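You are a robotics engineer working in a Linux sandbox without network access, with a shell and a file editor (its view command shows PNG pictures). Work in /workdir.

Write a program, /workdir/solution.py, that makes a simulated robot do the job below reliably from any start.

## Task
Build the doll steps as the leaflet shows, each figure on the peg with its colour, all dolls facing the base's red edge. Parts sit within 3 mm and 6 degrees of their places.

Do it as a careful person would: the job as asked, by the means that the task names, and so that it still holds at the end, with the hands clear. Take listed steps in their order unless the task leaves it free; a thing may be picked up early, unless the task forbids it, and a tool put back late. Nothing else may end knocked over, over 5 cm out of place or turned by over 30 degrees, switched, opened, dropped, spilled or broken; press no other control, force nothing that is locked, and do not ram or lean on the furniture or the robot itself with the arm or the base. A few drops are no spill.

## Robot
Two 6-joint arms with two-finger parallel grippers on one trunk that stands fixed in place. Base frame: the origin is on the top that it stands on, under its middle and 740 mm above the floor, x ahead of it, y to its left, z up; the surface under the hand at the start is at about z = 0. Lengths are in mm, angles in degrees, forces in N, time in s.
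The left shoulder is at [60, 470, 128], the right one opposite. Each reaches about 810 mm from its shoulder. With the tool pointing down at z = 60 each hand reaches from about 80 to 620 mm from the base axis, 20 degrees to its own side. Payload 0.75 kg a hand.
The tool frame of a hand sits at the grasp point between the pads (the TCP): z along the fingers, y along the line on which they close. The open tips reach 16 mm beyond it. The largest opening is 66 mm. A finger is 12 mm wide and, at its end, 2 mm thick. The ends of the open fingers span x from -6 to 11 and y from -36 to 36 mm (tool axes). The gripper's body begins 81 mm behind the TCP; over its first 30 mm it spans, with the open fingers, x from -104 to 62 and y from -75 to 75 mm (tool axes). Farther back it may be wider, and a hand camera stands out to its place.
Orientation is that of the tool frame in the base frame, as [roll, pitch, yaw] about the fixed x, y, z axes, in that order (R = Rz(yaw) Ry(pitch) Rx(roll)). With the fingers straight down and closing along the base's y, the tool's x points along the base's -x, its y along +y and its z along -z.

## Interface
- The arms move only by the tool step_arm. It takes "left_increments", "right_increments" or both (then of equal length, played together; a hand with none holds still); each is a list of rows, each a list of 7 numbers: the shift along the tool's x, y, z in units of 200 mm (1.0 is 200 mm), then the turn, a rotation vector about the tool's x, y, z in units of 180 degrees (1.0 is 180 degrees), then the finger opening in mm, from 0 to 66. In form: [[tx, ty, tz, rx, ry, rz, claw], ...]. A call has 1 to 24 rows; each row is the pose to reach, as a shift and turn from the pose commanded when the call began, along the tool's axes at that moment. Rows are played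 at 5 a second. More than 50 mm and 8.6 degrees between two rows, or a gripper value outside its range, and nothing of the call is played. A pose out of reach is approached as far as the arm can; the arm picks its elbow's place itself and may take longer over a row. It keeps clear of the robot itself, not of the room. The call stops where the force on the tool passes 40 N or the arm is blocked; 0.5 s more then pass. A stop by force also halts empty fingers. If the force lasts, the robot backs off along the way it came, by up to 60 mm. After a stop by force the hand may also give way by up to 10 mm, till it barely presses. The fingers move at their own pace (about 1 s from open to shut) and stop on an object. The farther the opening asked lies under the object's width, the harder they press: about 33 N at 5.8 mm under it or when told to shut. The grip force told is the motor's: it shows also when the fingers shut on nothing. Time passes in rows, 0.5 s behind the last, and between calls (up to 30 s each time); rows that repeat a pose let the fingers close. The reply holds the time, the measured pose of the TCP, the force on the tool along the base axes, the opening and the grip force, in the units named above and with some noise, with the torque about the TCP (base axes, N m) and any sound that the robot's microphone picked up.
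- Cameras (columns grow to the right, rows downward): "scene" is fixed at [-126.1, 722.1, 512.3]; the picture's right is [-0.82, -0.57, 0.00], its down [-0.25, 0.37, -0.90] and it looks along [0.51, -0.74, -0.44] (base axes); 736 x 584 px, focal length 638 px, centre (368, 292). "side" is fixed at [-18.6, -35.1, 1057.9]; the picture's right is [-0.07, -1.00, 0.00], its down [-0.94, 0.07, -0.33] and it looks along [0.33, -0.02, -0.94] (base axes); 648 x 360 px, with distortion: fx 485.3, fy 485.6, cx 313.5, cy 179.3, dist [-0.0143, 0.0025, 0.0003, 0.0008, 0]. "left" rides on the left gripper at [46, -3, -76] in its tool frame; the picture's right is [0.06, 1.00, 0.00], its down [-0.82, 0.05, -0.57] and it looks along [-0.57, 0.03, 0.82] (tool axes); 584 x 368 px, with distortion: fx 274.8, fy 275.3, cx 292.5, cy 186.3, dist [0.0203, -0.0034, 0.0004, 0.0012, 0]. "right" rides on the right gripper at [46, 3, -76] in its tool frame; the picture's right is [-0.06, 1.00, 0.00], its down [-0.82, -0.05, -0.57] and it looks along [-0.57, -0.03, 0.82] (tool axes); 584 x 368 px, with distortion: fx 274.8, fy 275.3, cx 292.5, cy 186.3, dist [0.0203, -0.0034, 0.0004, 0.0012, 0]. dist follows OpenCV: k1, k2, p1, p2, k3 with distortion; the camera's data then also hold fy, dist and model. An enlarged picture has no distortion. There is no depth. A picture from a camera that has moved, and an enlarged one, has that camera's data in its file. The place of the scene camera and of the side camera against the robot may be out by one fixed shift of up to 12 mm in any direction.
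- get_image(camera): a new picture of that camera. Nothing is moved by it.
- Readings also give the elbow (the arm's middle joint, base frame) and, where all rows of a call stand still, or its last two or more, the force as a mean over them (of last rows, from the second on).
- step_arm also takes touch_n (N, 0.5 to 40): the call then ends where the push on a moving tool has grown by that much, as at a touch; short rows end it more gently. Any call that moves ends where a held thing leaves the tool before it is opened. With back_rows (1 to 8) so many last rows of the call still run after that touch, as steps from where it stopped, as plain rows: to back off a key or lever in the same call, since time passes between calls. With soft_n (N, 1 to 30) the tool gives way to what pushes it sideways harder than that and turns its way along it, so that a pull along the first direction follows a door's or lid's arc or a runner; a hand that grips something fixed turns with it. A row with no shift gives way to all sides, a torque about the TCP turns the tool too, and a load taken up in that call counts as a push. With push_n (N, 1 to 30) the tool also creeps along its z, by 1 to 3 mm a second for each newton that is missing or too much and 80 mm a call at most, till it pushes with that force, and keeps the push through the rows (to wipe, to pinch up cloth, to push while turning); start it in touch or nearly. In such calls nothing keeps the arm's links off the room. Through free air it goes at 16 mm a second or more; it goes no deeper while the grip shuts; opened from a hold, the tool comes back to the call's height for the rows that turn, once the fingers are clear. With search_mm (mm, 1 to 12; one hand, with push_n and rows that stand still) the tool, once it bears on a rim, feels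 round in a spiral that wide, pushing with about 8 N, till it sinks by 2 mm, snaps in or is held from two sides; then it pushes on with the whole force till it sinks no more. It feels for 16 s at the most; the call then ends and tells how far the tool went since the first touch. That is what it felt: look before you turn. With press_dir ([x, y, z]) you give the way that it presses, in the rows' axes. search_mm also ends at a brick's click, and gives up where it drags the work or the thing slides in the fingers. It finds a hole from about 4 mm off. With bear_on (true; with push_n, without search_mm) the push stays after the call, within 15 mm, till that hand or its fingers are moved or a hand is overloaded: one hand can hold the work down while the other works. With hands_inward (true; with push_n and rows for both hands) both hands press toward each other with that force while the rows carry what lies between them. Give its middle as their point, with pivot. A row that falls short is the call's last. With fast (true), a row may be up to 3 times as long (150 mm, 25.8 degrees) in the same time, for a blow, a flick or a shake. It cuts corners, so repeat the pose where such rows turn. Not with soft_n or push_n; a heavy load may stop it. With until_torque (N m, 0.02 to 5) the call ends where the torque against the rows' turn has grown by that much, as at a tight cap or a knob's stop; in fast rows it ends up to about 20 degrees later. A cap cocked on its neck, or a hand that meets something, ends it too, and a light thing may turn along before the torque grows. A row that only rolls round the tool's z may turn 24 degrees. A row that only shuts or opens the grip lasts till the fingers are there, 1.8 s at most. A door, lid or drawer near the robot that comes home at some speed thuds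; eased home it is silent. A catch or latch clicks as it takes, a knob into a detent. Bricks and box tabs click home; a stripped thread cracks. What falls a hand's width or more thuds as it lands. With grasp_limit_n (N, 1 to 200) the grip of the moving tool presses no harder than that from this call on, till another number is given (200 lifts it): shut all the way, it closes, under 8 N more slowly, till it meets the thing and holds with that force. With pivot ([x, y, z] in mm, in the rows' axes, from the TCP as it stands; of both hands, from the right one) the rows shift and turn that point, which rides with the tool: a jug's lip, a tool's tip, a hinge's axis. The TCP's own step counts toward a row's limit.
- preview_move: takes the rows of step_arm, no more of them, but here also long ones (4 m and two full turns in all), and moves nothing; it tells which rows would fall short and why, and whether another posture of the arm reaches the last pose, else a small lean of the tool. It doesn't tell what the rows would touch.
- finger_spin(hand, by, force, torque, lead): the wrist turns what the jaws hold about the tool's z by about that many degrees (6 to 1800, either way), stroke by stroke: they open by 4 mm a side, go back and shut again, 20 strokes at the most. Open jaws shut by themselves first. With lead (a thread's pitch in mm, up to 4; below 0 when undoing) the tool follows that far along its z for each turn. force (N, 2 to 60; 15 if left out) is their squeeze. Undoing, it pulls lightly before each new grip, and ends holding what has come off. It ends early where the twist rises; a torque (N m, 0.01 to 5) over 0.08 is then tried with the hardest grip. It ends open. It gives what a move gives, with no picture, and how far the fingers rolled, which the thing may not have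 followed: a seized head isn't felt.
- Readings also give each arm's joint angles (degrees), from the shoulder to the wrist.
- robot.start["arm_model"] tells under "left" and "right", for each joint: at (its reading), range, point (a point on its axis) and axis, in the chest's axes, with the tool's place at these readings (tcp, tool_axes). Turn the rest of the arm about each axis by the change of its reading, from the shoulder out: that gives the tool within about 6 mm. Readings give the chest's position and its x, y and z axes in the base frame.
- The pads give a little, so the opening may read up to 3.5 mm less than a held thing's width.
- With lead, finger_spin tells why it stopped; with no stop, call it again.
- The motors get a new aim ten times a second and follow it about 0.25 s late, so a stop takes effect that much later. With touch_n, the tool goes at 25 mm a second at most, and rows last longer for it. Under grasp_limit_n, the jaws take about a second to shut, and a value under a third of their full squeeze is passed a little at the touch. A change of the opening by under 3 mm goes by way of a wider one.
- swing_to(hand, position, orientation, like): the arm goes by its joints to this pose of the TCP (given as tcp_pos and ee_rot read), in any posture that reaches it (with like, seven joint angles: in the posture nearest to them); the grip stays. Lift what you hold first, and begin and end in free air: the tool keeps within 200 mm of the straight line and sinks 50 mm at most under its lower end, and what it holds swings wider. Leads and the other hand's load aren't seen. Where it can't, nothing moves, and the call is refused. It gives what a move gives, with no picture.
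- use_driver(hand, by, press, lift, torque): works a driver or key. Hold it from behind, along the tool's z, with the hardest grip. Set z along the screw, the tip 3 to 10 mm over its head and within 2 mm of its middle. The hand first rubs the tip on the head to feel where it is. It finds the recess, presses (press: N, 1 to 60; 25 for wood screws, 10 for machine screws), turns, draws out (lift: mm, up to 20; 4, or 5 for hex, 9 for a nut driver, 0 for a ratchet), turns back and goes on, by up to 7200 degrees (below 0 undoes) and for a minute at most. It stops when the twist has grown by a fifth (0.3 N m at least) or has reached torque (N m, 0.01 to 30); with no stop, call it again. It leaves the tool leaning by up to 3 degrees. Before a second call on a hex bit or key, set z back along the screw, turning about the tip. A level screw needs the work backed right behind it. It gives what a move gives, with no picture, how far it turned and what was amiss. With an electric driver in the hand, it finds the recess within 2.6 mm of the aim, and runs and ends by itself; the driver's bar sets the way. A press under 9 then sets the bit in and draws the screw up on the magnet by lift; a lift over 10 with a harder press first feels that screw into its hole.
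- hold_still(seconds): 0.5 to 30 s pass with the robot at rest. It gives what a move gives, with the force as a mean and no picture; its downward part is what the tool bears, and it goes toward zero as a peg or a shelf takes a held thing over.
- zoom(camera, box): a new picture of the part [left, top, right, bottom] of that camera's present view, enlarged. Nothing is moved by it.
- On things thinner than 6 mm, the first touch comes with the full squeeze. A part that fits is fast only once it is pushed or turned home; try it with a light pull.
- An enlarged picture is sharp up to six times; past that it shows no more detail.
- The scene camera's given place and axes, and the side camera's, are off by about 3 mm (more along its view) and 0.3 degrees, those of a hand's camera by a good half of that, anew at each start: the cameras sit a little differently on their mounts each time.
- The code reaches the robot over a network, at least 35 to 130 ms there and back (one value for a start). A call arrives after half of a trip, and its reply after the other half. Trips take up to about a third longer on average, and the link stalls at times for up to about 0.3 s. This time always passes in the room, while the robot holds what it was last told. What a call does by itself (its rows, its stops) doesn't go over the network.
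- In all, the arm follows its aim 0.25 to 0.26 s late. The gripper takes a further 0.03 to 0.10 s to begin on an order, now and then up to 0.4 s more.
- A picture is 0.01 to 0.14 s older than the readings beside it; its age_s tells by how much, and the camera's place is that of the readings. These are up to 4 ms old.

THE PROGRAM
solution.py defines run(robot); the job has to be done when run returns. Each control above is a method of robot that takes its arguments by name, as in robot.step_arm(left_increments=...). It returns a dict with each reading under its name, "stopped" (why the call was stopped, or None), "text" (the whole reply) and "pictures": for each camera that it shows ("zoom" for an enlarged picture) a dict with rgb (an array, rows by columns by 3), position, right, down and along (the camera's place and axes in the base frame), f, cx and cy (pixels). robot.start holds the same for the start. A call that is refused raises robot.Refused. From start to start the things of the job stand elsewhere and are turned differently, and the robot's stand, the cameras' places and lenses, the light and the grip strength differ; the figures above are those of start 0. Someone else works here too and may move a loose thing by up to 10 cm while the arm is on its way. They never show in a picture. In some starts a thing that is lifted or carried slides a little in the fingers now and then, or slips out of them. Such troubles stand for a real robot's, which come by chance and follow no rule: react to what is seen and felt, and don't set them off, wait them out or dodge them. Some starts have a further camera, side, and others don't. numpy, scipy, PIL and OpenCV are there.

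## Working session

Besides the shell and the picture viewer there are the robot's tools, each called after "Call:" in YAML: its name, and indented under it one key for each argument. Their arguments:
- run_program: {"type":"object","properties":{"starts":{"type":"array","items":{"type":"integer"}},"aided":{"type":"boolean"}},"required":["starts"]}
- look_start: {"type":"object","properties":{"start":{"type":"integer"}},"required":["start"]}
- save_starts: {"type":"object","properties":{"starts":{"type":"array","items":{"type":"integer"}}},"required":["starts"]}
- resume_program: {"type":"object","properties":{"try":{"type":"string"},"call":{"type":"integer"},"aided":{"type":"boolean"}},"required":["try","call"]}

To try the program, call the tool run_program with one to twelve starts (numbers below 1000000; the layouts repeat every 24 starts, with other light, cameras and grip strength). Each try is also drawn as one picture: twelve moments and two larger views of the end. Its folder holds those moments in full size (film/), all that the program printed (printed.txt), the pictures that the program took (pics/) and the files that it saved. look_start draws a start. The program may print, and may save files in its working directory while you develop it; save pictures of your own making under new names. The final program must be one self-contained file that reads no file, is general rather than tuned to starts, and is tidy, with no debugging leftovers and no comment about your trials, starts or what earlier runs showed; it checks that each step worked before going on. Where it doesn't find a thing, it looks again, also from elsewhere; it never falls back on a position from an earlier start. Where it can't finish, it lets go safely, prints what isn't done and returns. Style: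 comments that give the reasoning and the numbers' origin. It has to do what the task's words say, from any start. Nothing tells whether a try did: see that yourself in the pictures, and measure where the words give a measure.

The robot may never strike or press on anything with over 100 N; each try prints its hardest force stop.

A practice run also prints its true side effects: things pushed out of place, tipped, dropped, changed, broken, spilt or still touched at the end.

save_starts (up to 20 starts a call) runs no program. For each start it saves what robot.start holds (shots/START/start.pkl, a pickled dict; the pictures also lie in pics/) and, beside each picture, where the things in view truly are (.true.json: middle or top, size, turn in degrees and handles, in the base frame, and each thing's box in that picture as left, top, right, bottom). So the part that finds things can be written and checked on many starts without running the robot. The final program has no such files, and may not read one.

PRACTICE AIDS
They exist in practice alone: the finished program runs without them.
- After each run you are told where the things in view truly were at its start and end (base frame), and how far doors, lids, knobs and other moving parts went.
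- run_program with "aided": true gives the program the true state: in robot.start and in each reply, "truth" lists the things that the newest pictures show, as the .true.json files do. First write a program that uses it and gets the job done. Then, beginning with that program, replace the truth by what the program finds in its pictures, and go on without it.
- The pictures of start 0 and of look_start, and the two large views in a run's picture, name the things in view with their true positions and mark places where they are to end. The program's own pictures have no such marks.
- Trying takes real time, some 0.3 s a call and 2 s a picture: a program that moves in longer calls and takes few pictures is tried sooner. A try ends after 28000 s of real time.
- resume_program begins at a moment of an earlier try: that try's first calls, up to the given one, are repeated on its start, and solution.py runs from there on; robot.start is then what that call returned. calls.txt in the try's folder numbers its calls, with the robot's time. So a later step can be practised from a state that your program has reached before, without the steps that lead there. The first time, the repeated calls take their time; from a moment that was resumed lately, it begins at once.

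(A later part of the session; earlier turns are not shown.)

View /workdir/view/a.png

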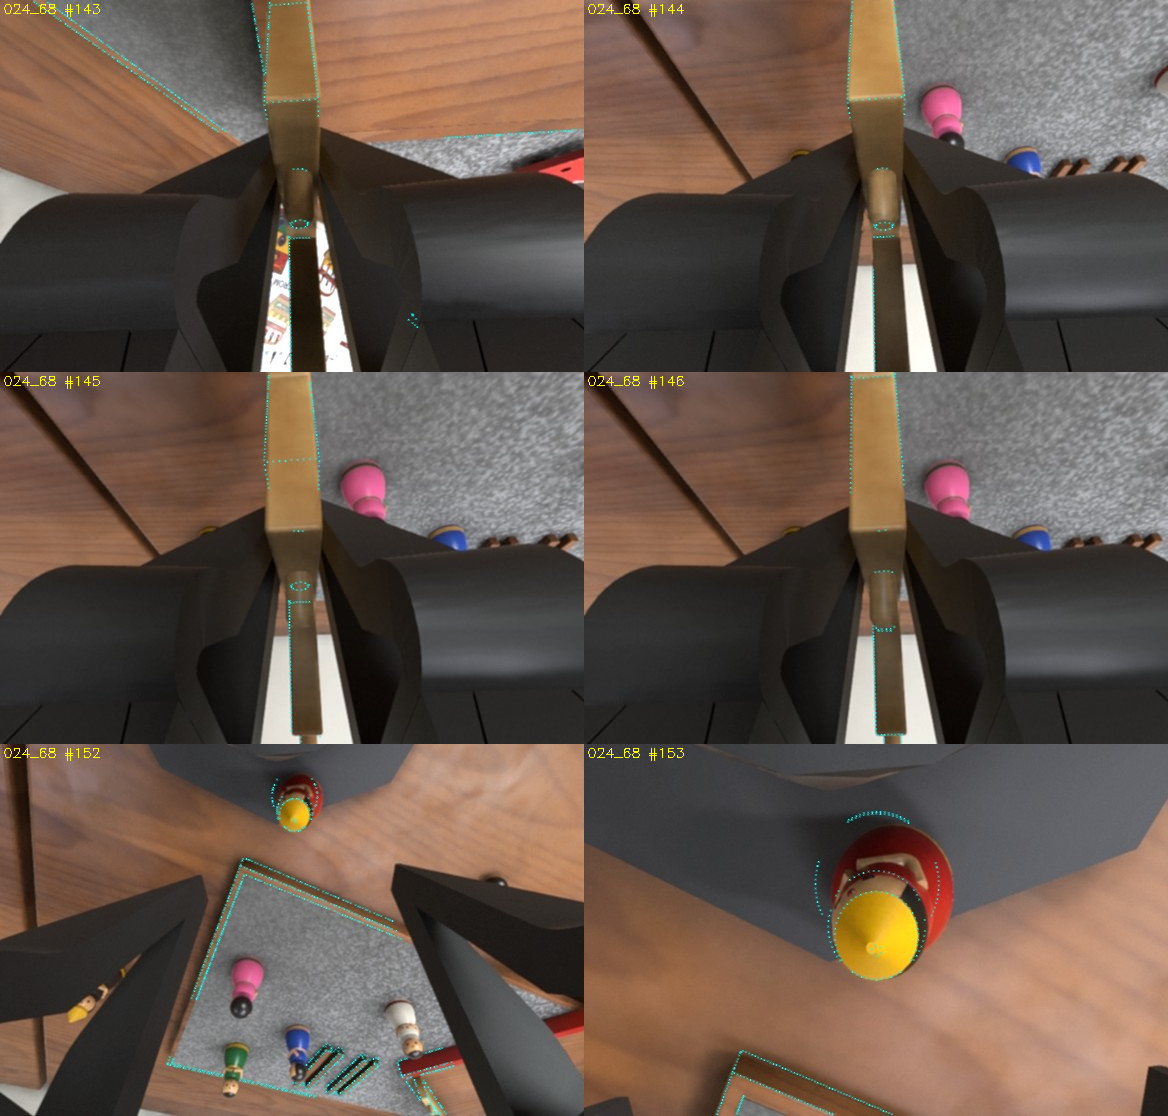

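```bash
cd /workdir; wc -l src/*; cat src/_doc.txt; cat src/a_math.py src/b_shape.py
```

```text
      0 src/__pycache__
      1 src/_doc.txt
    100 src/a_math.py
    197 src/b_shape.py
    222 src/c_arm.py
    230 src/d_sight.py
    120 src/e_parts.py
    141 src/f_eyes.py
    208 src/f_find.py
    256 src/g_bench.py
    226 src/i_hands.py
    241 src/j_search.py
    283 src/k_plan.py
    325 src/l_job.py
   2550 total
"""Builds the doll steps with two arms and their hand cameras."""
from collections import namedtuple
from contextlib import suppress
from copy import copy
from functools import cache, cached_property, partial
from itertools import product

import cv2
import numpy as np
from scipy.linalg import block_diag
from scipy.ndimage import (distance_transform_edt, gaussian_filter, gaussian_filter1d, map_coordinates,
                           minimum_filter)
from scipy.optimize import least_squares
from scipy.spatial.distance import cdist
from scipy.spatial.transform import Rotation

cv2.setNumThreads(1)
import sys; TRACE = lambda *a: sys.modules["dev"].trace(*a) if "dev" in sys.modules else None

# --------------------------------------------------------------------------------------
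# Poses: 4 x 4 matrices, lengths in mm, angles in radians (DEG converts).
# --------------------------------------------------------------------------------------
DEG = np.pi / 180


def rot_x(a):
    c, s = np.cos(a), np.sin(a)
    return np.array([[1.0, 0, 0], [0, c, -s], [0, s, c]])


def rot_y(a):
    c, s = np.cos(a), np.sin(a)
    return np.array([[c, 0, s], [0, 1.0, 0], [-s, 0, c]])


def rot_z(a):
    c, s = np.cos(a), np.sin(a)
    return np.array([[c, -s, 0], [s, c, 0], [0, 0, 1.0]])


def pose(R=None, p=(0, 0, 0)):
    T = np.eye(4)
    if R is not None:
        T[:3, :3] = R
    T[:3, 3] = p
    return T


def shift(x=0.0, y=0.0, z=0.0):
    return pose(None, (x, y, z))


def flat(x, y, z, yaw):
    """The pose of something that stands level."""
    return pose(rot_z(yaw), (x, y, z))


def inv(T):
    return pose(T[:3, :3].T, -T[:3, :3].T @ T[:3, 3])


def apply(T, points):
    return np.asarray(points, float) @ T[:3, :3].T + T[:3, 3]


def small(x):
    """Six numbers (shift, rotation vector) as a pose."""
    return pose(cv2.Rodrigues(np.array(x[3:6], float))[0], x[:3])


def six(T):
    """The inverse of small()."""
    return np.r_[T[:3, 3], Rotation.from_matrix(T[:3, :3]).as_rotvec()]


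def between(A, B, share):
    """The pose at that share of the straight way from A to B."""
    return A @ small(six(inv(A) @ B) * share)


def gap(A, B):
    """How far two poses lie apart, as (mm, degrees)."""
    x = six(inv(A) @ B)
    return np.linalg.norm(x[:3]), np.linalg.norm(x[3:]) / DEG


def yaw_of(T):
    return np.arctan2(T[1, 0] - T[0, 1], T[0, 0] + T[1, 1])


def wrap(a):
    return (a + np.pi) % (2 * np.pi) - np.pi


def unit(v):
    return v / (np.linalg.norm(v, axis=-1, keepdims=True) + 1e-12)


def spread(mm, degrees):
    """Six standard deviations, for shifts along and turns about x, y and z."""
    return np.r_[np.broadcast_to(mm, 3), np.broadcast_to(degrees, 3) * DEG].astype(float)
from a_math import *

# --------------------------------------------------------------------------------------
# Shapes: unions of boxes and upright cone sections. One model serves to predict the edges
# that a camera sees, to tell what hides what, and to keep the hands clear.
# --------------------------------------------------------------------------------------
(NOTHING, WOOD, PALE, FELT, RED, GREEN, YELLOW, ORANGE, WHITE, PINK, BLUE, PURPLE, BLACK, GREY,
 SKIN, BROWN, PEG, HEAD, HOLE, LEAF) = range(20)


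class Shape:
    def __init__(self):
        self.boxes, self.cones = [], []

    def box(self, paint, xs, ys, zs, frame=np.eye(4)):
        ends = np.array([xs, ys, zs], float)
        self.boxes.append((paint, frame @ shift(*ends.mean(1)), abs(ends[:, 1] - ends[:, 0]) / 2))
        return self

    def lathe(self, x, y, profile):
        """A turned solid. Each (z, radius, paint) begins a section that ends at the next."""
        for (z0, r0, paint), (z1, r1, _) in zip(profile, profile[1:]):
            if z1 > z0:
                self.cones.append((paint, x, y, z0, z1, r0, r1))
        return self

    def disc(self, paint, x, y, z0, z1, radius):
        return self.lathe(x, y, [(z0, radius, paint), (z1, radius, paint)])

    def done(self, vague=(0, 0)):
        """Tabulates the solids, and points 1 mm apart along all their edges.

        Between the vague heights, the real edges are not like the model's.
        """
        self.vague = vague
        self.paint = np.array([b[0] for b in self.boxes] + [c[0] for c in self.cones], int)
        self.R = np.array([b[1][:3, :3] for b in self.boxes]).reshape(-1, 3, 3)
        self.middle = np.array([b[1][:3, 3] for b in self.boxes]).reshape(-1, 3)
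        self.half = np.array([b[2] for b in self.boxes]).reshape(-1, 3)
        self.cone = np.array([c[1:] for c in self.cones], float).reshape(-1, 6).T
        points, along = [], []
        for _, T, half in self.boxes:
            for axis in range(3):
                n = int(2 * half[axis] + 0.63)
                for a, b in ((1, 1), (1, -1), (-1, 1), (-1, -1)):
                    p = np.tile(np.roll([0, a, b], axis) * half, (n, 1))
                    p[:, axis] = ((np.arange(n) + 0.5) / n * 2 - 1) * half[axis]
                    points.append(apply(T, p))
                    along.append(np.tile(T[:3, axis], (n, 1)))
        rims = {(x, y, z, r) for _, x, y, z0, z1, r0, r1 in self.cones for z, r in ((z0, r0), (z1, r1))}
        for x, y, z, r in sorted(rims):
            a = np.linspace(0, 2 * np.pi, int(6.3 * r + 0.63), endpoint=False)
            points.append(np.c_[x + r * np.cos(a), y + r * np.sin(a), np.full(len(a), z)])
            along.append(np.c_[-np.sin(a), np.cos(a), 0 * a])
        self.points, self.along = np.vstack(points), np.vstack(along)
        self.lo, self.hi = self.points.min(0), self.points.max(0)
        self.centre, self.radius = (self.lo + self.hi) / 2, np.linalg.norm(self.hi - self.lo) / 2
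        return self

    @cached_property
    def skin(self):
        """Random points on the surface, with their paints and normals, as seen from all round."""
        rng, found = np.random.default_rng(0), []
        for eye in self.centre + 2000 * unit(rng.normal(size=(40, 3))):
            rays = unit(rng.uniform(self.lo, self.hi, (150, 3)) - eye)
            t, paint, normal = self.cast(eye, rays)
            found.append(np.c_[eye + t[:, None] * rays, paint, normal][np.isfinite(t)])
        found = rng.permutation(np.vstack(found))
        return found[:, :3], found[:, 3].astype(int), found[:, 4:]

    @cached_property
    def balls(self):
        """The surface as small balls (x, y, z, radius), close enough that no doll fits between."""
        points = np.vstack([self.points, self.skin[0]])
        points = points[np.unique(np.floor(points / (11 if self.radius < 50 else 17)), axis=0, return_index=True)[1]]
        return np.c_[points, np.zeros(len(points))]

    def edges(self, eye):
        """Edge points and their directions, with the cones' outlines as seen from the eye."""
        x, y, z0, z1, r0, r1 = self.cone
        points, along = [self.points], [self.along]
        slope = (r1 - r0) / (z1 - z0)
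        cosine = (r0 + slope * (eye[2] - z0)) / (np.hypot(eye[0] - x, eye[1] - y) + 1e-9)
        length = np.hypot(z1 - z0, r1 - r0)
        for i in np.flatnonzero((abs(cosine) < 1) & (length > 0.9)):
            n = int(length[i] + 0.63)
            t = (np.arange(n)[:, None] + 0.5) / n
            for sign in (1, -1):
                a = np.arctan2(eye[1] - y[i], eye[0] - x[i]) + sign * np.arccos(cosine[i])
                p = np.array([x[i] + r0[i] * np.cos(a), y[i] + r0[i] * np.sin(a), z0[i]])
                q = np.array([x[i] + r1[i] * np.cos(a), y[i] + r1[i] * np.sin(a), z1[i]])
                points.append(p + t * (q - p))
                along.append(np.tile((q - p) / length[i], (n, 1)))
        return np.vstack(points), np.vstack(along)

    def cast(self, eye, rays):
        """Where rays from the eye first hit: distance (inf if not), paint, surface normal."""
        hits, rows = [], np.arange(len(rays))
        with np.errstate(divide="ignore", invalid="ignore"):
            if self.boxes:
                o = np.einsum("mji,mj->im", self.R, eye - self.middle)
                d = [rays @ self.R[:, :, k].T + 1e-12 for k in range(3)]
                enter = [(-np.sign(d[k]) * self.half[:, k] - o[k]) / d[k] for k in range(3)]
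                leave = [enter[k] + 2 * self.half[:, k] / abs(d[k]) for k in range(3)]
                t = np.maximum(np.maximum(enter[0], enter[1]), enter[2])
                hits.append(np.where((t > 0) & (t <= np.minimum(np.minimum(leave[0], leave[1]), leave[2])),
                                     t, np.inf))
            if self.cones:
                x, y, z0, z1, r0, r1 = self.cone
                slope = (r1 - r0) / (z1 - z0)
                ox, oy, radius = eye[0] - x, eye[1] - y, r0 + slope * (eye[2] - z0)
                dx, dy, dz = rays[:, :1], rays[:, 1:2], rays[:, 2:] + 1e-12
                a = dx * dx + dy * dy - (slope * dz) ** 2
                b = ox * dx + oy * dy - radius * slope * dz
                wall = (-b - np.sqrt(b * b - a * (ox * ox + oy * oy - radius * radius))) / a
                z = eye[2] + wall * dz
                wall = np.where((z >= z0) & (z <= z1) & (wall > 0), wall, np.inf)
                lid = (np.where(dz < 0, z1, z0) - eye[2]) / dz
                inside = (ox + lid * dx) ** 2 + (oy + lid * dy) ** 2 <= np.where(dz < 0, r1, r0) ** 2
                lid = np.where(inside & (lid > 0), lid, np.inf)
                hits.append(np.minimum(wall, lid))
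        hits = np.hstack(hits)
        first = hits.argmin(1)
        t = hits[rows, first]
        normal = np.zeros((len(rays), 3))
        i = np.flatnonzero(np.isfinite(t) & (first < len(self.boxes)))
        if len(i):
            normal[i] = self.R[first[i], :, np.argmax([e[i, first[i]] for e in enter], 0)]
        i = np.flatnonzero(np.isfinite(t) & (first >= len(self.boxes)))
        if len(i):
            c = first[i] - len(self.boxes)
            out = unit(eye[:2] + t[i, None] * rays[i, :2] - np.c_[x[c], y[c]])
            normal[i] = np.where((lid[i, c] < wall[i, c])[:, None], [0, 0, 1.0], unit(np.c_[out, -slope[c]]))
        normal *= -np.sign(np.sum(normal * rays, 1, keepdims=True))
        return t, np.where(np.isfinite(t), self.paint[first], NOTHING), normal

    def distance(self, points):
        """The distance of each point from the shape, below zero inside it."""
        parts = []
        if self.boxes:
            offset = np.einsum("mji,mj->im", self.R, self.middle)
            d = [abs(points @ self.R[:, :, k].T - offset[k]) - self.half[:, k] for k in range(3)]
            parts.append(np.sqrt(sum(np.maximum(e, 0) ** 2 for e in d))
                         + np.minimum(np.maximum(np.maximum(d[0], d[1]), d[2]), 0))
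        if self.cones:
            x, y, z0, z1, r0, r1 = self.cone
            z = points[:, 2:]
            radius = r0 + (r1 - r0) * np.clip((z - z0) / (z1 - z0), 0, 1)
            dr = np.hypot(points[:, :1] - x, points[:, 1:2] - y) - radius
            dz = np.maximum(z0 - z, z - z1)
            parts.append(np.hypot(np.maximum(dr, 0), np.maximum(dz, 0)) + np.minimum(np.maximum(dr, dz), 0))
        return np.hstack(parts).min(1)


class Body:
    """A shape that rides on its parent; local is its pose in the parent's frame."""

    def __init__(self, name, shape, local, parent=None):
        self.name, self.shape, self.local, self.parent = name, shape, local, parent

    @property
    def T(self):
        return self.local if self.parent is None else self.parent.T @ self.local

    def put(self, T, parent):
        self.local, self.parent = inv(parent.T) @ T, parent

    def rides_on(self, other):
        return self is other or (self.parent is not None and self.parent.rides_on(other))

    def doubt(self, frame, mm, degrees):
        """The square root of a pose covariance, from spreads along and about the frame's axes."""
        T = inv(self.T) @ frame
        R = T[:3, :3]
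        return np.block([[R, np.cross(T[:3, 3], R.T).T], [np.zeros((3, 3)), R]]) * spread(mm, degrees)

    def level_doubt(self, mm, degrees, sink=0.0, lean=0.0):
        """doubt() for a thing that may have slid and turned on what it rests on."""
        return self.doubt(shift(*apply(self.T, self.shape.centre)), (mm, mm, sink), (lean, lean, degrees))


def cast(bodies, eye, rays):
    """Shape.cast over many bodies, with unit rays in the base frame."""
    t, paint, normal = np.full(len(rays), np.inf), np.zeros(len(rays), int), np.zeros((len(rays), 3))
    for body in bodies:
        T = body.T
        R = T[:3, :3]
        o, d = R.T @ (eye - T[:3, 3]), rays @ R + 1e-12
        a, b = (body.shape.lo - 0.5 - o) / d, (body.shape.hi + 0.5 - o) / d
        enter, leave = np.minimum(a, b).max(1), np.maximum(a, b).min(1)
        i = np.flatnonzero((enter < leave) & (leave > 0) & (enter < t))
        if len(i):
            ti, pi, ni = body.shape.cast(o, d[i])
            nearer = ti < t[i]
            i = i[nearer]
            t[i], paint[i], normal[i] = ti[nearer], pi[nearer], ni[nearer] @ R.T
    return t, paint, normalwc: src/__pycache__: Is a directory
```

```bash
cd /workdir; cat src/e_parts.py
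```

```text
from d_sight import *

# --------------------------------------------------------------------------------------
# The kit, as measured in enlarged pictures. Each part's frame has its origin in the middle
# of its underside, x to the right as one faces the steps, y to the back and z up.
# --------------------------------------------------------------------------------------
TRAY_TOP, BASE_TOP, GROOVE_FLOOR, SIDE_X = 18.0, 20.0, 12.0, 112.0
STEP_TOPS, STEP_YS, TREAD_TOP, PEG_Y, ARCH_Y = (35.0, 71.0, 107.0), (-54.0, 0.0, 54.0), 8.0, -6.0, 16.5
# A doll's head is a ball, with hair beyond HAIRLINE from the nose, and spots (azimuth, height, radius).
HEAD_Z, HEAD_RADIUS, HAIRLINE = 50.0, 9.6, 68.5 * DEG
SPOTS = ((-23.3, 50.9, 1.15), (23.3, 50.9, 1.15), (0, 53.9, 0.8), (0, 46.1, 1.1))
TREADS = {"green tread": (GREEN, {YELLOW: -84, BLUE: -28, PINK: 28, WHITE: 84}),
          "yellow tread": (YELLOW, {PURPLE: -66, GREEN: 0, ORANGE: 66}),
          "red tread": (RED, {RED: -66, GREY: 0, BLACK: 66})}

FIGURES = {"blue": BLUE, "purple": PURPLE, "pink": PINK, "orange": ORANGE, "yellow": YELLOW, "grey": GREY,
           "green": GREEN, "white": WHITE, "red": RED, "black": BLACK}
# Where the tray's racks hold the parts, in the tray's frame.
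RACKS = {"first side": (185, 92, 18), "second side": (240, 92, 18), "green tread": (-295, 66, 27),
         "yellow tread": (-295, -102, 27), "red tread": (-295, -18, 27), "arch": (-295, 145.3, 29)}


def tray_shape():
    s = Shape().box(WOOD, (-429, 429), (-142, 178.5), (0, TRAY_TOP - 0.5))
    s.box(FELT, (-423.7, 423.7), (-136.7, 173.2), (TRAY_TOP - 1, TRAY_TOP))
    for k in (-1, 1):
        for x in (185, 240):
            s.box(WOOD, (x + 5 * k, x + 13 * k), (42, 142), (TRAY_TOP, TRAY_TOP + 9))
        for y in (66, -18, -102):
            s.box(WOOD, (-295 + 66 * k, -295 + 74 * k), (y - 21, y + 19), (TRAY_TOP, TRAY_TOP + 9))
        s.box(WOOD, (-295 + 100 * k, -295 + 124 * k), (133.3, 157.3), (TRAY_TOP, TRAY_TOP + 11))
    return s.done()


def base_shape():
    s = Shape().box(RED, (-128, 128), (-93, -82.7), (0, BASE_TOP))
    s.box(WOOD, (-128, 128), (-82.7, -81.6), (0, BASE_TOP)).box(WOOD, (-128, 128), (81.6, 93), (0, BASE_TOP))
    s.box(WOOD, (-107, 107), (-81.6, 81.6), (0, BASE_TOP))
    for k in (-1, 1):
        s.box(WOOD, (107 * k, 117 * k), (-81.6, 81.6), (0, GROOVE_FLOOR))
        s.box(WOOD, (117 * k, 128 * k), (-81.6, 81.6), (0, BASE_TOP))
    return s.done()


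def side_shape():
    s = Shape()
    for y, top in zip(STEP_YS, STEP_TOPS):
        s.box(PALE, (-4.5, 4.5), (y - 27, y + 27), (0, top))
        s.lathe(0, y + PEG_Y, [(top, 3, PALE), (top + 9, 3, PALE), (top + 12, 1.7, PALE)])
    return s.done()


def tread_shape(paint, discs):
    top = TREAD_TOP
    s = Shape().box(paint, (-124, 124), (-26, 26), (0, top))
    for colour, x in discs.items():
        s.disc(WHITE, x, PEG_Y, top, top + 0.02, 19.5).disc(colour, x, PEG_Y, top + 0.02, top + 0.04, 18)
        s.lathe(x, PEG_Y, [(top, 4, PEG), (top + 5.5, 4, PEG), (top + 8, 2.8, PEG)])
    for x in (-SIDE_X, SIDE_X):
        for y in (PEG_Y, ARCH_Y) if paint == RED else (PEG_Y,):
            s.disc(HOLE, x, y, top, top + 0.02, 3.5)
    return s.done()


def doll_shape(paint):
    hem = {YELLOW: RED, WHITE: RED, ORANGE: GREEN, PINK: GREEN}.get(paint, YELLOW)
    body = [(0, 14.6, paint), (1.5, 15, hem), (5.5, 15, paint), (10, 14.9, paint), (15, 13.9, paint),
            (20, 12.7, paint), (28, 9, paint), (30, 8.7, paint), (35, 10.3, paint), (40, 9, paint)]
    head = [(HEAD_Z + 9.8 * np.sin(a), 9.8 * np.cos(a), HEAD) for a in np.array([-62, -40, -14, 14, 42, 66, 88]) * DEG]
    if paint in (RED, BLACK):
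        head[4:] = [(56.3, 7.4, YELLOW), (59, 7.9, YELLOW), (69, 0.9, YELLOW)]
    # The arms, which the model lacks, hide the outline from the waist to the shoulders.
    return Shape().lathe(0, 0, body + head).done(vague=(25, 41))


def pot_shape():
    # The collar of leaves is lobed, so its outline says nothing, and the belly and the coconut show through.
    return Shape().lathe(0, 0, [
        (0, 12, GREY), (6, 14.6, GREY), (12, 16.7, RED), (16.1, 17, GREY), (19, 16.4, GREY), (26, 12.4, LEAF),
        (29.5, 8, LEAF), (33.5, 11.7, LEAF), (33.5, 9.5, LEAF), (40, 12, LEAF), (46, 13, LEAF),
        (46, 9.4, BROWN), (51, 7.9, BROWN), (60, 1.1, BROWN)]).done(vague=(27, 49))


def arch_line(angle):
    """The middle of the arch's band, which is half an ellipse."""
    return np.array([SIDE_X * np.cos(angle), 0, 29.5 + 64 * np.sin(angle)])


def arch_shape():
    s = Shape()
    for x in (-SIDE_X, SIDE_X):
        s.box(ORANGE, (x - 10.5, x + 10.5), (-6.5, 6.5), (0, 10))
        s.box(ORANGE, (x - 9, x + 9), (-4, 4), (10, 29.5))
        s.lathe(x, 0, [(-7, 2, PALE), (-5, 3, PALE), (0, 3, PALE)])
    line = [arch_line(a) for a in np.linspace(0, np.pi, 25)]
    for p, q in zip(line, line[1:]):
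        half = np.linalg.norm(q - p) / 2 + 0.3
        s.box(ORANGE, (-9, 9), (-4, 4), (-half, half), pose(rot_y(np.arctan2(*(q - p)[::2])), (p + q) / 2))
    return s.done()


def leaflet_shape():
    """An A3 sheet on a board."""
    return Shape().box(WHITE, (-210, 210), (0, 1), (0, 297)).done()


def slab_shape(xs, ys, top):
    return Shape().box(WOOD, xs, ys, (0, top)).done()


def room_shape():
    """In the base frame: the tables, the wall behind them, the camera pole and the arms' own feet, whose
    housings count as the squares round them. Far to the right lies someone else's work, with its leaflet."""
    s = Shape().box(WOOD, (-100, 900), (-1300, 660), (-40, 0)).box(WHITE, (715, 900), (-1300, 900), (0, 1000))
    s.box(WOOD, (-100, 380), (-1300, -915), (0, 40)).box(WHITE, (380, 715), (-1300, -930), (0, 280))
    s.disc(BLACK, 0, 0, 0, 1000, 55)
    for y in (-470, 470):
        s.disc(BLACK, 60, y, 0, 16, 105).box(BLACK, (-4, 124), (y - 64, y + 64), (16, 80))
        s.disc(BLACK, 60, y, 80, 170, 58)
    return s.done()
```

```bash
cd /workdir; cat src/c_arm.py src/g_bench.py
```

```text
from b_shape import *

# --------------------------------------------------------------------------------------
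# The arms. Link lengths and joint ranges are those of robot.start["arm_model"]; the
# ranges are drawn in by a few degrees, so that the soft joints never lean on a stop.
# --------------------------------------------------------------------------------------
UPPER, BEND, FORE, HAND = np.hypot(300, 59.55), np.arctan2(59.55, 300), 300.0, 199.7
LOWEST = np.array([-170, -100, 22, -170, 12, -170]) * DEG
HIGHEST = np.array([170, 67, 165, 170, 123, 170]) * DEG
OPEN = 66.0
# What may be wrong between the readings and the camera: six joint zeros, the camera's
# seat, the joints' give under their load (per N m), and the seat of the whole arm.
ARM_SPREAD = np.r_[np.full(6, 3 * DEG), spread(0.4, 0.2), np.array([0, 0.3, 0.5, 1, 1, 1]) * DEG,
                   spread(1.5, 0.2)]
# How far each joint comes to rest from its aim, by friction and sag, and how much more per N m of
# its load: after it has turned toward lower angles, and after it has turned toward higher ones.
LAG = np.array([[[0.11, 0.35, 0.3, 0.16, 0.21, 0.14], [0, 0.205, 0.17, 0.6, 0.3, 0]],
                [[-0.16, -0.15, 0, -0.1, -0.14, -0.19], [0, 0.055, 0, 0.6, 0.3, 0]]]) * DEG
# A joint that rests farther from its aim than this is blocked; the wrist is the softest.
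GIVE = np.array([3, 3, 3, 4.5, 4.5, 6]) * DEG
# The hand as balls (x, y, z, radius) in the tool frame; a finger's y counts from its pad.
FINGER = np.array([(x, r, z, r) for z, r, xs in (
    (14.5, 1.5, (-2, 3, 8)), (8, 2.7, (-3.5, 3, 9.5)), (-1, 4.5, (-4.5, 3, 10.5)), (-13, 6.7, (-6, 12)),
    (-27, 9.5, (-8.5, 14.5)), (-45, 12.5, (-12, 18)), (-65, 12.5, (-9, 15))) for x in xs])
PALM = np.array([(x, y, -91, 17) for x in (-9, 19) for y in (-61, -37, -12, 12, 37, 61)]
                + [(50, 0, -86, 17)] + [(x, 0, -124, 29) for x in (-40, -65, -91)]
                + [(0, 0, z, 42) for z in (-135, -170, -205)], float)
# T is the tool's pose in the part's frame; width is what the shut fingers should read, and they
# come down opened to opening. A round part is first thought of as turned by spin about its axis.
Grasp = namedtuple("Grasp", "cost T width opening spin", defaults=[0.0])


class Trouble(Exception):
    """A step did not go as planned; the caller looks again and tries anew."""


class NoWay(Trouble):
    """A move could not be planned, so it was not made."""


def read_pose(reply, name):
    turn = Rotation.from_euler("xyz", reply[name + "_ee_rot"], degrees=True)
    return pose(turn.as_matrix(), reply[name + "_tcp_pos"])


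def hand_balls(width):
    finger = FINGER + [0, width / 2, 0, 0]
    return np.vstack([finger, finger * [1, -1, 1, 1], PALM])


@cache
def guard_shape():
    """Where the robot's own guard stops a hand, as preview_move tells it: by the trunk and the arms' feet."""
    s = Shape().box(BLACK, (-200, 10), (-300, 300), (0, 1000))
    for y in (-470, 470):
        s.disc(BLACK, 66, y, 0, 85, 109).disc(BLACK, 66, y, 85, 113, 63)
    return s.done()


class Arm:
    """One arm. q holds the joints as read and aim the joints as last commanded.

    hand is the tool frame as a Body: where the readings put it once the arm's errors are
    allowed for, corrected by rest, what the latest picture showed beyond that.
    """

    def __init__(self, robot, name):
        self.robot, self.name = robot, name
        self.shoulder = np.array([60, 470.0 if name == "left" else -470.0, 128])
        self.errors, self.rest = np.zeros(len(ARM_SPREAD)), np.eye(4)
        self.way, self.urge = np.zeros(6, int), np.zeros(6)
        self.hand, self.grip = Body(name, None, np.eye(4)), OPEN
        self.held, self.held_width = None, 0.0
        self.take(robot.start)
        self.aim = self.q

    @property
    def grasp(self):
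        """How the hand really holds its part, as last measured."""
        return Grasp(0, inv(self.held.local), self.held_width, self.held_width + 12)

    def take(self, reply):
        self.reading = read_pose(reply, self.name)
        self.q = self.joints(self.reading)
        self.width = reply[self.name + "_grip_width"]
        self.force = np.array(reply[self.name + "_contact_force"])
        self.hand.local = self.tool(self.q)
        return reply

    def links(self, q):
        """The frames of the upper arm at the shoulder, the forearm at the elbow, and the tool."""
        waist = rot_z(q[0])
        upper = pose(waist @ rot_y(q[1] + BEND), self.shoulder)
        fore = pose(waist @ rot_y(q[1] + q[2]), self.shoulder + UPPER * upper[:3, 2])
        R = fore[:3, :3] @ rot_z(q[3]) @ rot_y(q[4]) @ rot_z(q[5])
        return upper, fore, pose(R, fore[:3, 3] + FORE * fore[:3, 2] + HAND * R[:, 2])

    def joints(self, T):
        """The joints that read as this pose, elbow up; out of reach, the arm is stretched."""
        w = T[:3, 3] - HAND * T[:3, 2] - self.shoulder
        bend = np.arccos(np.clip((w @ w - UPPER ** 2 - FORE ** 2) / (2 * UPPER * FORE), -1, 1))
        lean = np.arctan2(np.hypot(w[0], w[1]), w[2]) - np.arctan2(FORE * np.sin(bend), UPPER + FORE * np.cos(bend))
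        waist = np.arctan2(w[1], w[0])
        M = (rot_z(waist) @ rot_y(lean + bend)).T @ T[:3, :3]
        return np.array([waist, lean - BEND, bend + BEND, np.arctan2(M[1, 2], M[0, 2]),
                         np.arccos(np.clip(M[2, 2], -1, 1)), np.arctan2(M[2, 1], -M[2, 0])])

    def load(self, q):
        """The weight's torque on each joint in N m, for links of 0.8, 0.7 and 0.9 kg."""
        upper, fore, tool = self.links(q)
        elbow, wrist = fore[:3, 3], tool[:3, 3] - HAND * tool[:3, 2]
        hand = 0.9 * (tool[:3, :3] @ [-8, 0, 75.0])
        at_elbow = hand + 1.25 * (wrist - elbow)
        at_shoulder = at_elbow + 2.0 * (elbow - self.shoulder)
        pitch = fore[:3, :3] @ rot_z(q[3])[:, 1]
        pairs = ((upper[:, 1], at_shoulder), (fore[:, 1], at_elbow), (fore[:, 2], hand), (pitch, hand),
                 (tool[:, 2], hand))
        return 9.81e-3 * np.array([0] + [axis[1] * m[0] - axis[0] * m[1] for axis, m in pairs])

    def lag(self, q, way=0):
        """Reading less aim, for joints that last turned down (-1), up (1) or are left alone (0)."""
        down, up = LAG[:, 0] + LAG[:, 1] * self.load(q)
        return (down + up) / 2 + way * (up - down) / 2

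    def seat(self, errors):
        return shift(*self.shoulder) @ small(errors[18:24]) @ shift(*-self.shoulder)

    def true(self, q, errors):
        """Where the fingers are at these readings, if the arm has these errors."""
        return self.seat(errors) @ self.links(q + errors[:6] + errors[12:18] * self.load(q))[2]

    def tool(self, q):
        return self.true(q, self.errors) @ self.rest

    def solve(self, T, spare=0.0):
        """The readings that put the fingers at T; None unless each joint has spare degrees left."""
        e = self.errors
        real = self.joints(inv(self.seat(e)) @ T @ inv(self.rest))
        q = real - e[:6]
        if np.any(q < LOWEST - 0.1) or np.any(q > HIGHEST + 0.1) or real[2] < BEND + 5 * DEG:
            return None
        for _ in range(2):
            q = real - e[:6] - e[12:18] * self.load(q)
        return q if np.all((q > LOWEST + spare * DEG) & (q < HIGHEST - spare * DEG)) else None

    def balls(self, q, width):
        """Balls (x, y, z, radius) round the hand, the forearm and the upper arm."""
        upper, fore, _ = self.links(q + self.errors[:6])
        hand = hand_balls(width)
        along = np.array([[0, 0, z] for z in (50, 100, 150, 200, 250, 300)])
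        links = np.vstack([apply(fore, along - [0, 0, 50]), apply(upper, along[2:])])
        return np.vstack([np.c_[apply(self.tool(q), hand[:, :3]), hand[:, 3]], np.c_[links, np.full(10, 37)]])

    def leeway(self, q, width):
        """The hand's room from the guard, which goes by the readings."""
        hand = hand_balls(width)
        return np.min(guard_shape().distance(apply(self.links(q)[2], hand[:, :3])) - hand[:, 3])

    def rows(self, aims):
        """Joint aims as rows of poses, each relative to the present command, if the robot can play them.

        Its guard would cut a move short without a word, and all later rows would then be off.
        """
        origin = inv(self.links(self.aim)[2])
        rows = [[*(six(origin @ self.links(q)[2]) / np.repeat([200, np.pi], 3)).tolist(), self.grip] for q in aims]
        rows = {self.name + "_increments": rows}
        text = self.robot.preview_move(**rows)["text"] if np.any(np.not_equal(aims, self.aim)) else ""
        if "fall short" in text:
            TRACE("veto", self.name, self.aim / DEG, aims[-1] / DEG, text)
            raise NoWay(f"the {self.name} arm is not allowed there")
        return rows

    def play(self, aims, grip=None):
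        """Takes the command through these joint aims, in calls of 24 rows at the most."""
        self.grip = self.grip if grip is None else float(np.clip(grip, 0, OPEN))
        steps = []
        for a, b in zip([self.aim, *aims], aims):
            # A row may move 50 mm and turn 8.6 degrees.
            mm, degrees = gap(self.links(a)[2], self.links(b)[2])
            steps += list(np.linspace(a, b, int(max(mm / 46, degrees / 8)) + 2)[1:])
        for first in range(0, len(steps), 24):
            part = steps[first:first + 24]
            try:
                reply = self.take(self.robot.step_arm(**self.rows(part)))
            except self.robot.Refused as refusal:
                raise Trouble(f"a move of the {self.name} arm was refused: {refusal}") from None
            self.aim = part[-1]
            TRACE("play", self, part, reply)
            if reply["stopped"] or np.any(abs(self.q - self.aim - self.lag(self.q)) > GIVE):
                self.sync()
                raise Trouble(f"the {self.name} arm {reply['stopped'] or 'fell short of its aim'}")

    def sync(self):
        """After a stop the robot's command is unknown; a swing to where the arm is sets it anew."""
        self.aim = self.q - self.lag(self.q)
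        T = self.links(self.aim)[2]
        try:
            self.take(self.robot.swing_to(
                hand=self.name, position=T[:3, 3].tolist(),
                orientation=Rotation.from_matrix(T[:3, :3]).as_euler("xyz", degrees=True).tolist()))
        except self.robot.Refused as refusal:
            print(f"The {self.name} arm goes on from its readings: {refusal}")

    def follow(self, path, grip=None):
        """Takes the joints through these readings, aiming past each by its lag."""
        aims, self.way, self.urge = [], np.zeros(6, int), np.zeros(6)
        for last, q in zip([self.q, *path], path):
            self.way = np.where(abs(q - last) > 0.01 * DEG, np.sign(q - last), self.way).astype(int)
            aims.append(q - self.lag(q, self.way))
        self.play(aims, grip)

    def nudge(self, goal, slack):
        """One small correction toward these readings.

        A joint within its slack is aimed at the middle of its friction, so that it sticks.
        One that has not followed the last aim is urged harder.
        """
        off = goal - self.q
        way = (np.sign(off) * (abs(off) > slack)).astype(int)
        self.urge = np.clip(self.urge + 0.6 * off, -DEG, DEG) * (way == self.way) * abs(way)
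        self.way = way
        self.play([np.where(way, goal, self.q) - self.lag(goal, way) + self.urge])
from f_find import *


def down(p, heading=0.0, tilt=0.0):
    """A tool pose with the fingers tilted from straight down toward the heading (degrees).

    The camera is then on the near side, beneath the hand, and looks the same way.
    """
    return pose(rot_z(heading * DEG) @ rot_y(np.pi - tilt * DEG), p)


class Bench:
    """What stands where, and the moves that keep clear of it."""

    def __init__(self, robot):
        self.arms = self.left, self.right = Arm(robot, "left"), Arm(robot, "right")
        self.room, self.tray = Body("room", room_shape(), np.eye(4)), Body("tray", tray_shape(), np.eye(4))
        self.eyes = Eyes(robot, self.arms, self.tray)
        # Things can be seen and hit; a fog is only a space in which something unseen may stand.
        self.things, self.fog = [], []
        self.rng = np.random.default_rng(0)

    def other(self, arm):
        return self.arms[arm is self.left]

    def balls(self, arm, q, width):
        balls = arm.balls(q, width)
        if arm.held:
            load = arm.held.shape.balls
            balls = np.vstack([balls, np.c_[apply(arm.tool(q) @ arm.held.local, load[:, :3]), load[:, 3]]])
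        return balls

    def room_for(self, balls, ignore=()):
        """Each ball's distance from the nearest thing that stands about, up to 40 mm."""
        points, radius = balls[..., :3].reshape(-1, 3), balls[..., 3].ravel()
        least = np.full(len(points), 40.0)
        for body in [self.room, *self.things, *self.fog]:
            if body not in ignore:
                p = apply(inv(body.T), points)
                beyond = np.maximum(body.shape.lo - p, p - body.shape.hi).max(1)
                i = np.flatnonzero(beyond - radius < least)
                if len(i):
                    least[i] = np.minimum(least[i], body.shape.distance(p[i]) - radius[i])
        return least.reshape(balls.shape[:-1])

    def apart(self, arm, balls):
        """Each ball's distance from the other arm, less 15 mm for both arms' errors and the robot's guard."""
        other = self.other(arm)
        theirs = other.balls(other.q, other.width)
        nearest = (cdist(balls[..., :3].reshape(-1, 3), theirs[:, :3]) - theirs[:, 3]).min(1)
        return nearest.reshape(balls.shape[:-1]) - balls[..., 3] - 15

    def clearance(self, arm, path, width):
        """For each set of readings, how far the arm and its load keep from everything else."""
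        balls = np.array([self.balls(arm, q, width) for q in path])
        room = np.minimum(self.room_for(balls, [arm.held]), self.apart(arm, balls)).min(1)
        return np.minimum(room, [arm.leeway(q, width) for q in path])

    def reach(self, arm, poses, width, ignore=()):
        """The empty hand's least clearance over these poses; far below zero if one is out of reach.

        Only the fingertips are placed to a millimetre, so all else counts as 3 mm thicker.
        """
        path = []
        for T in poses:
            path.append(arm.solve(T, spare=3))
            if path[-1] is None or np.max(abs(path[-1] - path[0])) > 60 * DEG:
                return -100.0
        balls = np.array([arm.balls(q, width) for q in path])
        room = np.min(self.room_for(balls, ignore) - 3 * (balls[..., 3] > 3))
        return min(room, *(arm.leeway(q, width) for q in path))

    def route(self, arm, goal, width):
        """Readings to pass on the way to the goal: straight, over the top, or by a random detour."""
        ends = np.array([arm.q, goal])
        at_ends = self.clearance(arm, ends, width)
        if at_ends[1] < 0:
            raise NoWay(f"no room for the {arm.name} arm")

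        def steps(change):
            """A change of the joints, in steps that move the hand by 12 mm at the most."""
            return np.linalg.norm(change * [1, 1, 0.8, 0.4, 0.4, 0.25], axis=-1) / (1.2 * DEG)

        def clear(stops, margin):
            path = np.vstack([np.linspace(a, b, int(steps(b - a)) + 2)[1:] for a, b in zip(stops, stops[1:])])
            # Near an end that is itself tight, less room will do.
            need = np.minimum(margin, np.min(at_ends - 2 + margin / 12 * steps(path[:, None] - ends), 1))
            return all(np.all(self.clearance(arm, path[k::6], width) >= need[k::6])
                       for k in (3, 0, 5, 1, 4, 2) if k < len(path))

        def above(q, height):
            for back in (0, 0.5, 1):
                T = arm.tool(q)
                inward = unit(arm.shoulder - T[:3, 3]) * [1, 1, 0] * back * height
                raised = arm.solve(shift(*inward) @ shift(0, 0, height) @ T)
                if raised is not None and np.max(abs(raised - q)) < 70 * DEG:
                    return raised
            return q

        def detour(margin):
            """Grows a tree of free moves from each end, mostly upward, till the two can be joined."""
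            trees = [[ends[0]]], [[goal]]
            for k in range(160):
                aim = ends[0] + self.rng.uniform() * (goal - ends[0])
                aim = np.clip(aim + self.rng.normal([0, -20, 5, 0, 0, 0], [20, 20, 25, 30, 25, 50]) * DEG, LOWEST, HIGHEST)
                way = min(trees[k % 2], key=lambda w: steps(w[-1] - aim))
                way = [*way, way[-1] + (aim - way[-1]) * min(1, self.rng.uniform(5, 25) / steps(aim - way[-1]))]
                if clear(way[-2:], margin):
                    trees[k % 2].append(way)
                    back = min(trees[1 - k % 2], key=lambda w: steps(w[-1] - way[-1]))
                    if clear([way[-1], back[-1]], margin):
                        return (way + back[::-1])[::-1 if k % 2 else 1]
            return None

        for margin in (22, 11):
            for heights in ((0, 0), (40, 40), (100, 30), (30, 100), (110, 110), (190, 60), (60, 190), (190, 190)):
                stops = [ends[0], *(above(q, h) for q, h in zip(ends, heights) if h), goal]
                if clear(stops, margin):
                    return stops[1:]
            stops = detour(margin)
            if stops:
                for k in range(len(stops) - 2, 0, -1):
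                    if clear([stops[k - 1], stops[k + 1]], margin):
                        del stops[k]
                TRACE("detour", arm.name, margin, len(stops))
                return stops[1:]
        raise NoWay(f"no clear way for the {arm.name} arm")

    def park(self, arm, pushy=True):
        self.travel(arm, down((270, arm.shoulder[1] * 0.92, 270)), OPEN, pushy)

    def make_room(self, arm, T):
        """Sends the other arm away if it is near where this one is going to work."""
        q = arm.solve(T)
        if q is not None and not self.other(arm).held and self.apart(arm, self.balls(arm, q, OPEN)).min() < 15:
            self.park(self.other(arm))

    def travel(self, arm, T, grip=None, pushy=True):
        """A free move to the tool pose T; if pushy, the other arm makes way when it has to."""
        arm.rest = np.eye(4)
        goal = arm.solve(T)
        if goal is None:
            raise NoWay(f"out of the {arm.name} arm's reach")
        width, other = arm.width if grip is None else max(arm.width, grip), self.other(arm)
        try:
            stops = self.route(arm, goal, width)
        except NoWay:
            if not pushy or other.held:
                raise
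            self.park(other, False)
            stops = self.route(arm, goal, width)
        path = []
        for a, b in zip([arm.q, *stops], stops):
            fine = np.linspace(a, b, 13)
            poses = [arm.links(q)[2] for q in fine]
            rows = np.cumsum([0] + [max(np.divide(gap(A, B), (38, 7))) + 1e-9 for A, B in zip(poses, poses[1:])])
            # Short rows at both ends of a leg ease the hand off and in, and keep corners tight.
            n = int(rows[-1] + 2)
            share = np.cumsum(np.minimum(np.minimum(np.arange(n), np.arange(n)[::-1]) + 0.4, 1))
            path += [a + (b - a) * s for s in np.interp(share / share[-1] * rows[-1], rows, np.linspace(0, 1, 13))]
        arm.follow([*path, goal], grip)

    def course(self, arm, goals, step):
        """The readings along straight moves through these tool poses, step mm apart."""
        poses = []
        for A, B in zip([arm.hand.T, *goals], goals):
            n = int(max(np.divide(gap(A, B), (step, step / 4)))) + 1
            poses += [between(A, B, (k + 1) / n) for k in range(n)]
        path = [arm.solve(T) for T in poses]
        if any(q is None for q in path) or np.max(abs(np.diff([arm.q, *path], axis=0))) > 25 * DEG:
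            raise NoWay(f"out of the {arm.name} arm's reach")
        return path

    def line(self, arm, *goals, step=12.0, within=None):
        """Straight moves through these tool poses, step mm a row; in free air, to within so many mm."""
        path = self.course(arm, goals, step)
        arm.follow([*path, path[-1]])
        TRACE("line", arm.name, (arm.hand.T - goals[-1])[:3, 3], (arm.q - path[-1]) / DEG, arm.force)
        if within:
            self.settle(arm, goals[-1], np.zeros((1, 3)), within, within)

    def stiff(self, arm, goal, marks):
        """Readings that put the marks (tool frame) where the goal has them, with the wrist left still.

        The wrist sticks and slips by half a degree, 2 mm at the fingers, so fine moves are left to
        the three large joints. With two marks, the last joint sets the heading.
        """
        q = arm.solve(goal)
        if q is None:
            raise NoWay(f"out of the {arm.name} arm's reach")
        joints, middle = [0, 1, 2, 5][:2 + len(marks)], marks.mean(0)
        q = np.where(abs(q - arm.q) < 0.6 * DEG, arm.q, q)

        def miss(q):
            T = arm.tool(q)
            return np.r_[apply(T, middle) - apply(goal, middle), yaw_of(T @ inv(goal))][:len(joints)]

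        for _ in range(2):
            now = miss(q)
            J = np.array([miss(q + 1e-5 * np.eye(6)[j]) - now for j in joints]).T / 1e-5
            q[joints] -= np.linalg.solve(J, now)
        return q

    def settle(self, arm, goal, marks, across, up, hover=0.0):
        """Brings the marks to within across mm sideways and up mm in height of their places.

        With hover, the shoulder stays so many mm short, and turning it alone ends the way.
        """
        for attempt in range(10):
            q = self.stiff(arm, goal, marks)
            lever = np.linalg.norm((goal[:3, 3] - arm.shoulder)[:2])
            off = apply(arm.tool(np.r_[arm.q[0], q[1], arm.q[2:]]), marks) - apply(goal, marks)
            q[1] -= hover / lever
            high = (apply(arm.hand.T, marks) - apply(goal, marks))[:, 2].mean() - hover
            TRACE("settle", attempt, off[:, :2].ravel(), round(high, 1))
            # A stubborn joint is not worth more than a few tries, so the demand eases.
            ease = max(1, attempt / 4)
            if np.linalg.norm(off[:, :2], axis=1).max() < across * ease and abs(high) < up * ease:
                break
            arm.nudge(q, np.r_[0.5 * across / lever, 0.6 * up / lever, min(across, up) / 500, 0.01, 0.01, across / 200])

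    def face(self, arm, points, distances, tilts, prefer=None, ignore=()):
        """Moves the open hand to a near place from which its camera sees the most of these points.

        The fingers fill much of the picture, so the points are aimed at the band above the tips.
        prefer gives an extra cost for a heading (radians). Returns the heading chosen.
        """
        view = self.eyes.view(arm, {"rgb": np.zeros((372, 584, 3)), "f": 280.0, "cx": 293, "cy": 188}, OPEN, False)
        other = self.other(arm)
        theirs = other.balls(other.q, other.width)
        middle, options = points.mean(0), []
        for heading, tilt, distance in product(range(-180, 180, 15), tilts, distances):
            T = down(middle, heading, tilt) @ shift(*(distance * np.array([0.2, 0, -0.98]) - view.mount[:3, 3]))
            q = arm.solve(T, spare=4)
            room = -1 if q is None else self.clearance(arm, [q], OPEN)[0]
            if room < 18:
                continue
            camera = T @ view.mount
            eye = camera[:3, 3]
            rays, far = unit(points - eye), np.linalg.norm(points - eye, axis=1)
            seen = view.usable(view.project(apply(inv(camera), points)))
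            seen &= cast([b for b in self.things if b not in ignore], eye, rays)[0] > far - 8
            along = np.clip((theirs[:, :3] - eye) @ rays.T, 0, far)
            passing = np.linalg.norm(eye + along[..., None] * rays - theirs[:, None, :3], axis=2)
            seen &= np.all(passing > theirs[:, 3:] + 4, axis=0)
            cost = 8 * (1 - seen.mean()) + distance / 100 + 0.4 * np.max(abs(q - arm.q)) + max(30 - room, 0) / 20
            if seen.any():
                options.append((cost + (prefer(heading * DEG) if prefer else 0), T, heading, tilt, distance, seen.mean()))
        for _, T, heading, *why in sorted(options, key=lambda o: o[0])[:5]:
            TRACE("face", arm.name, heading, why)
            try:
                self.travel(arm, T, OPEN, False)
                return heading * DEG
            except NoWay:
                pass
        raise NoWay(f"no place for the {arm.name} arm to look from")
```

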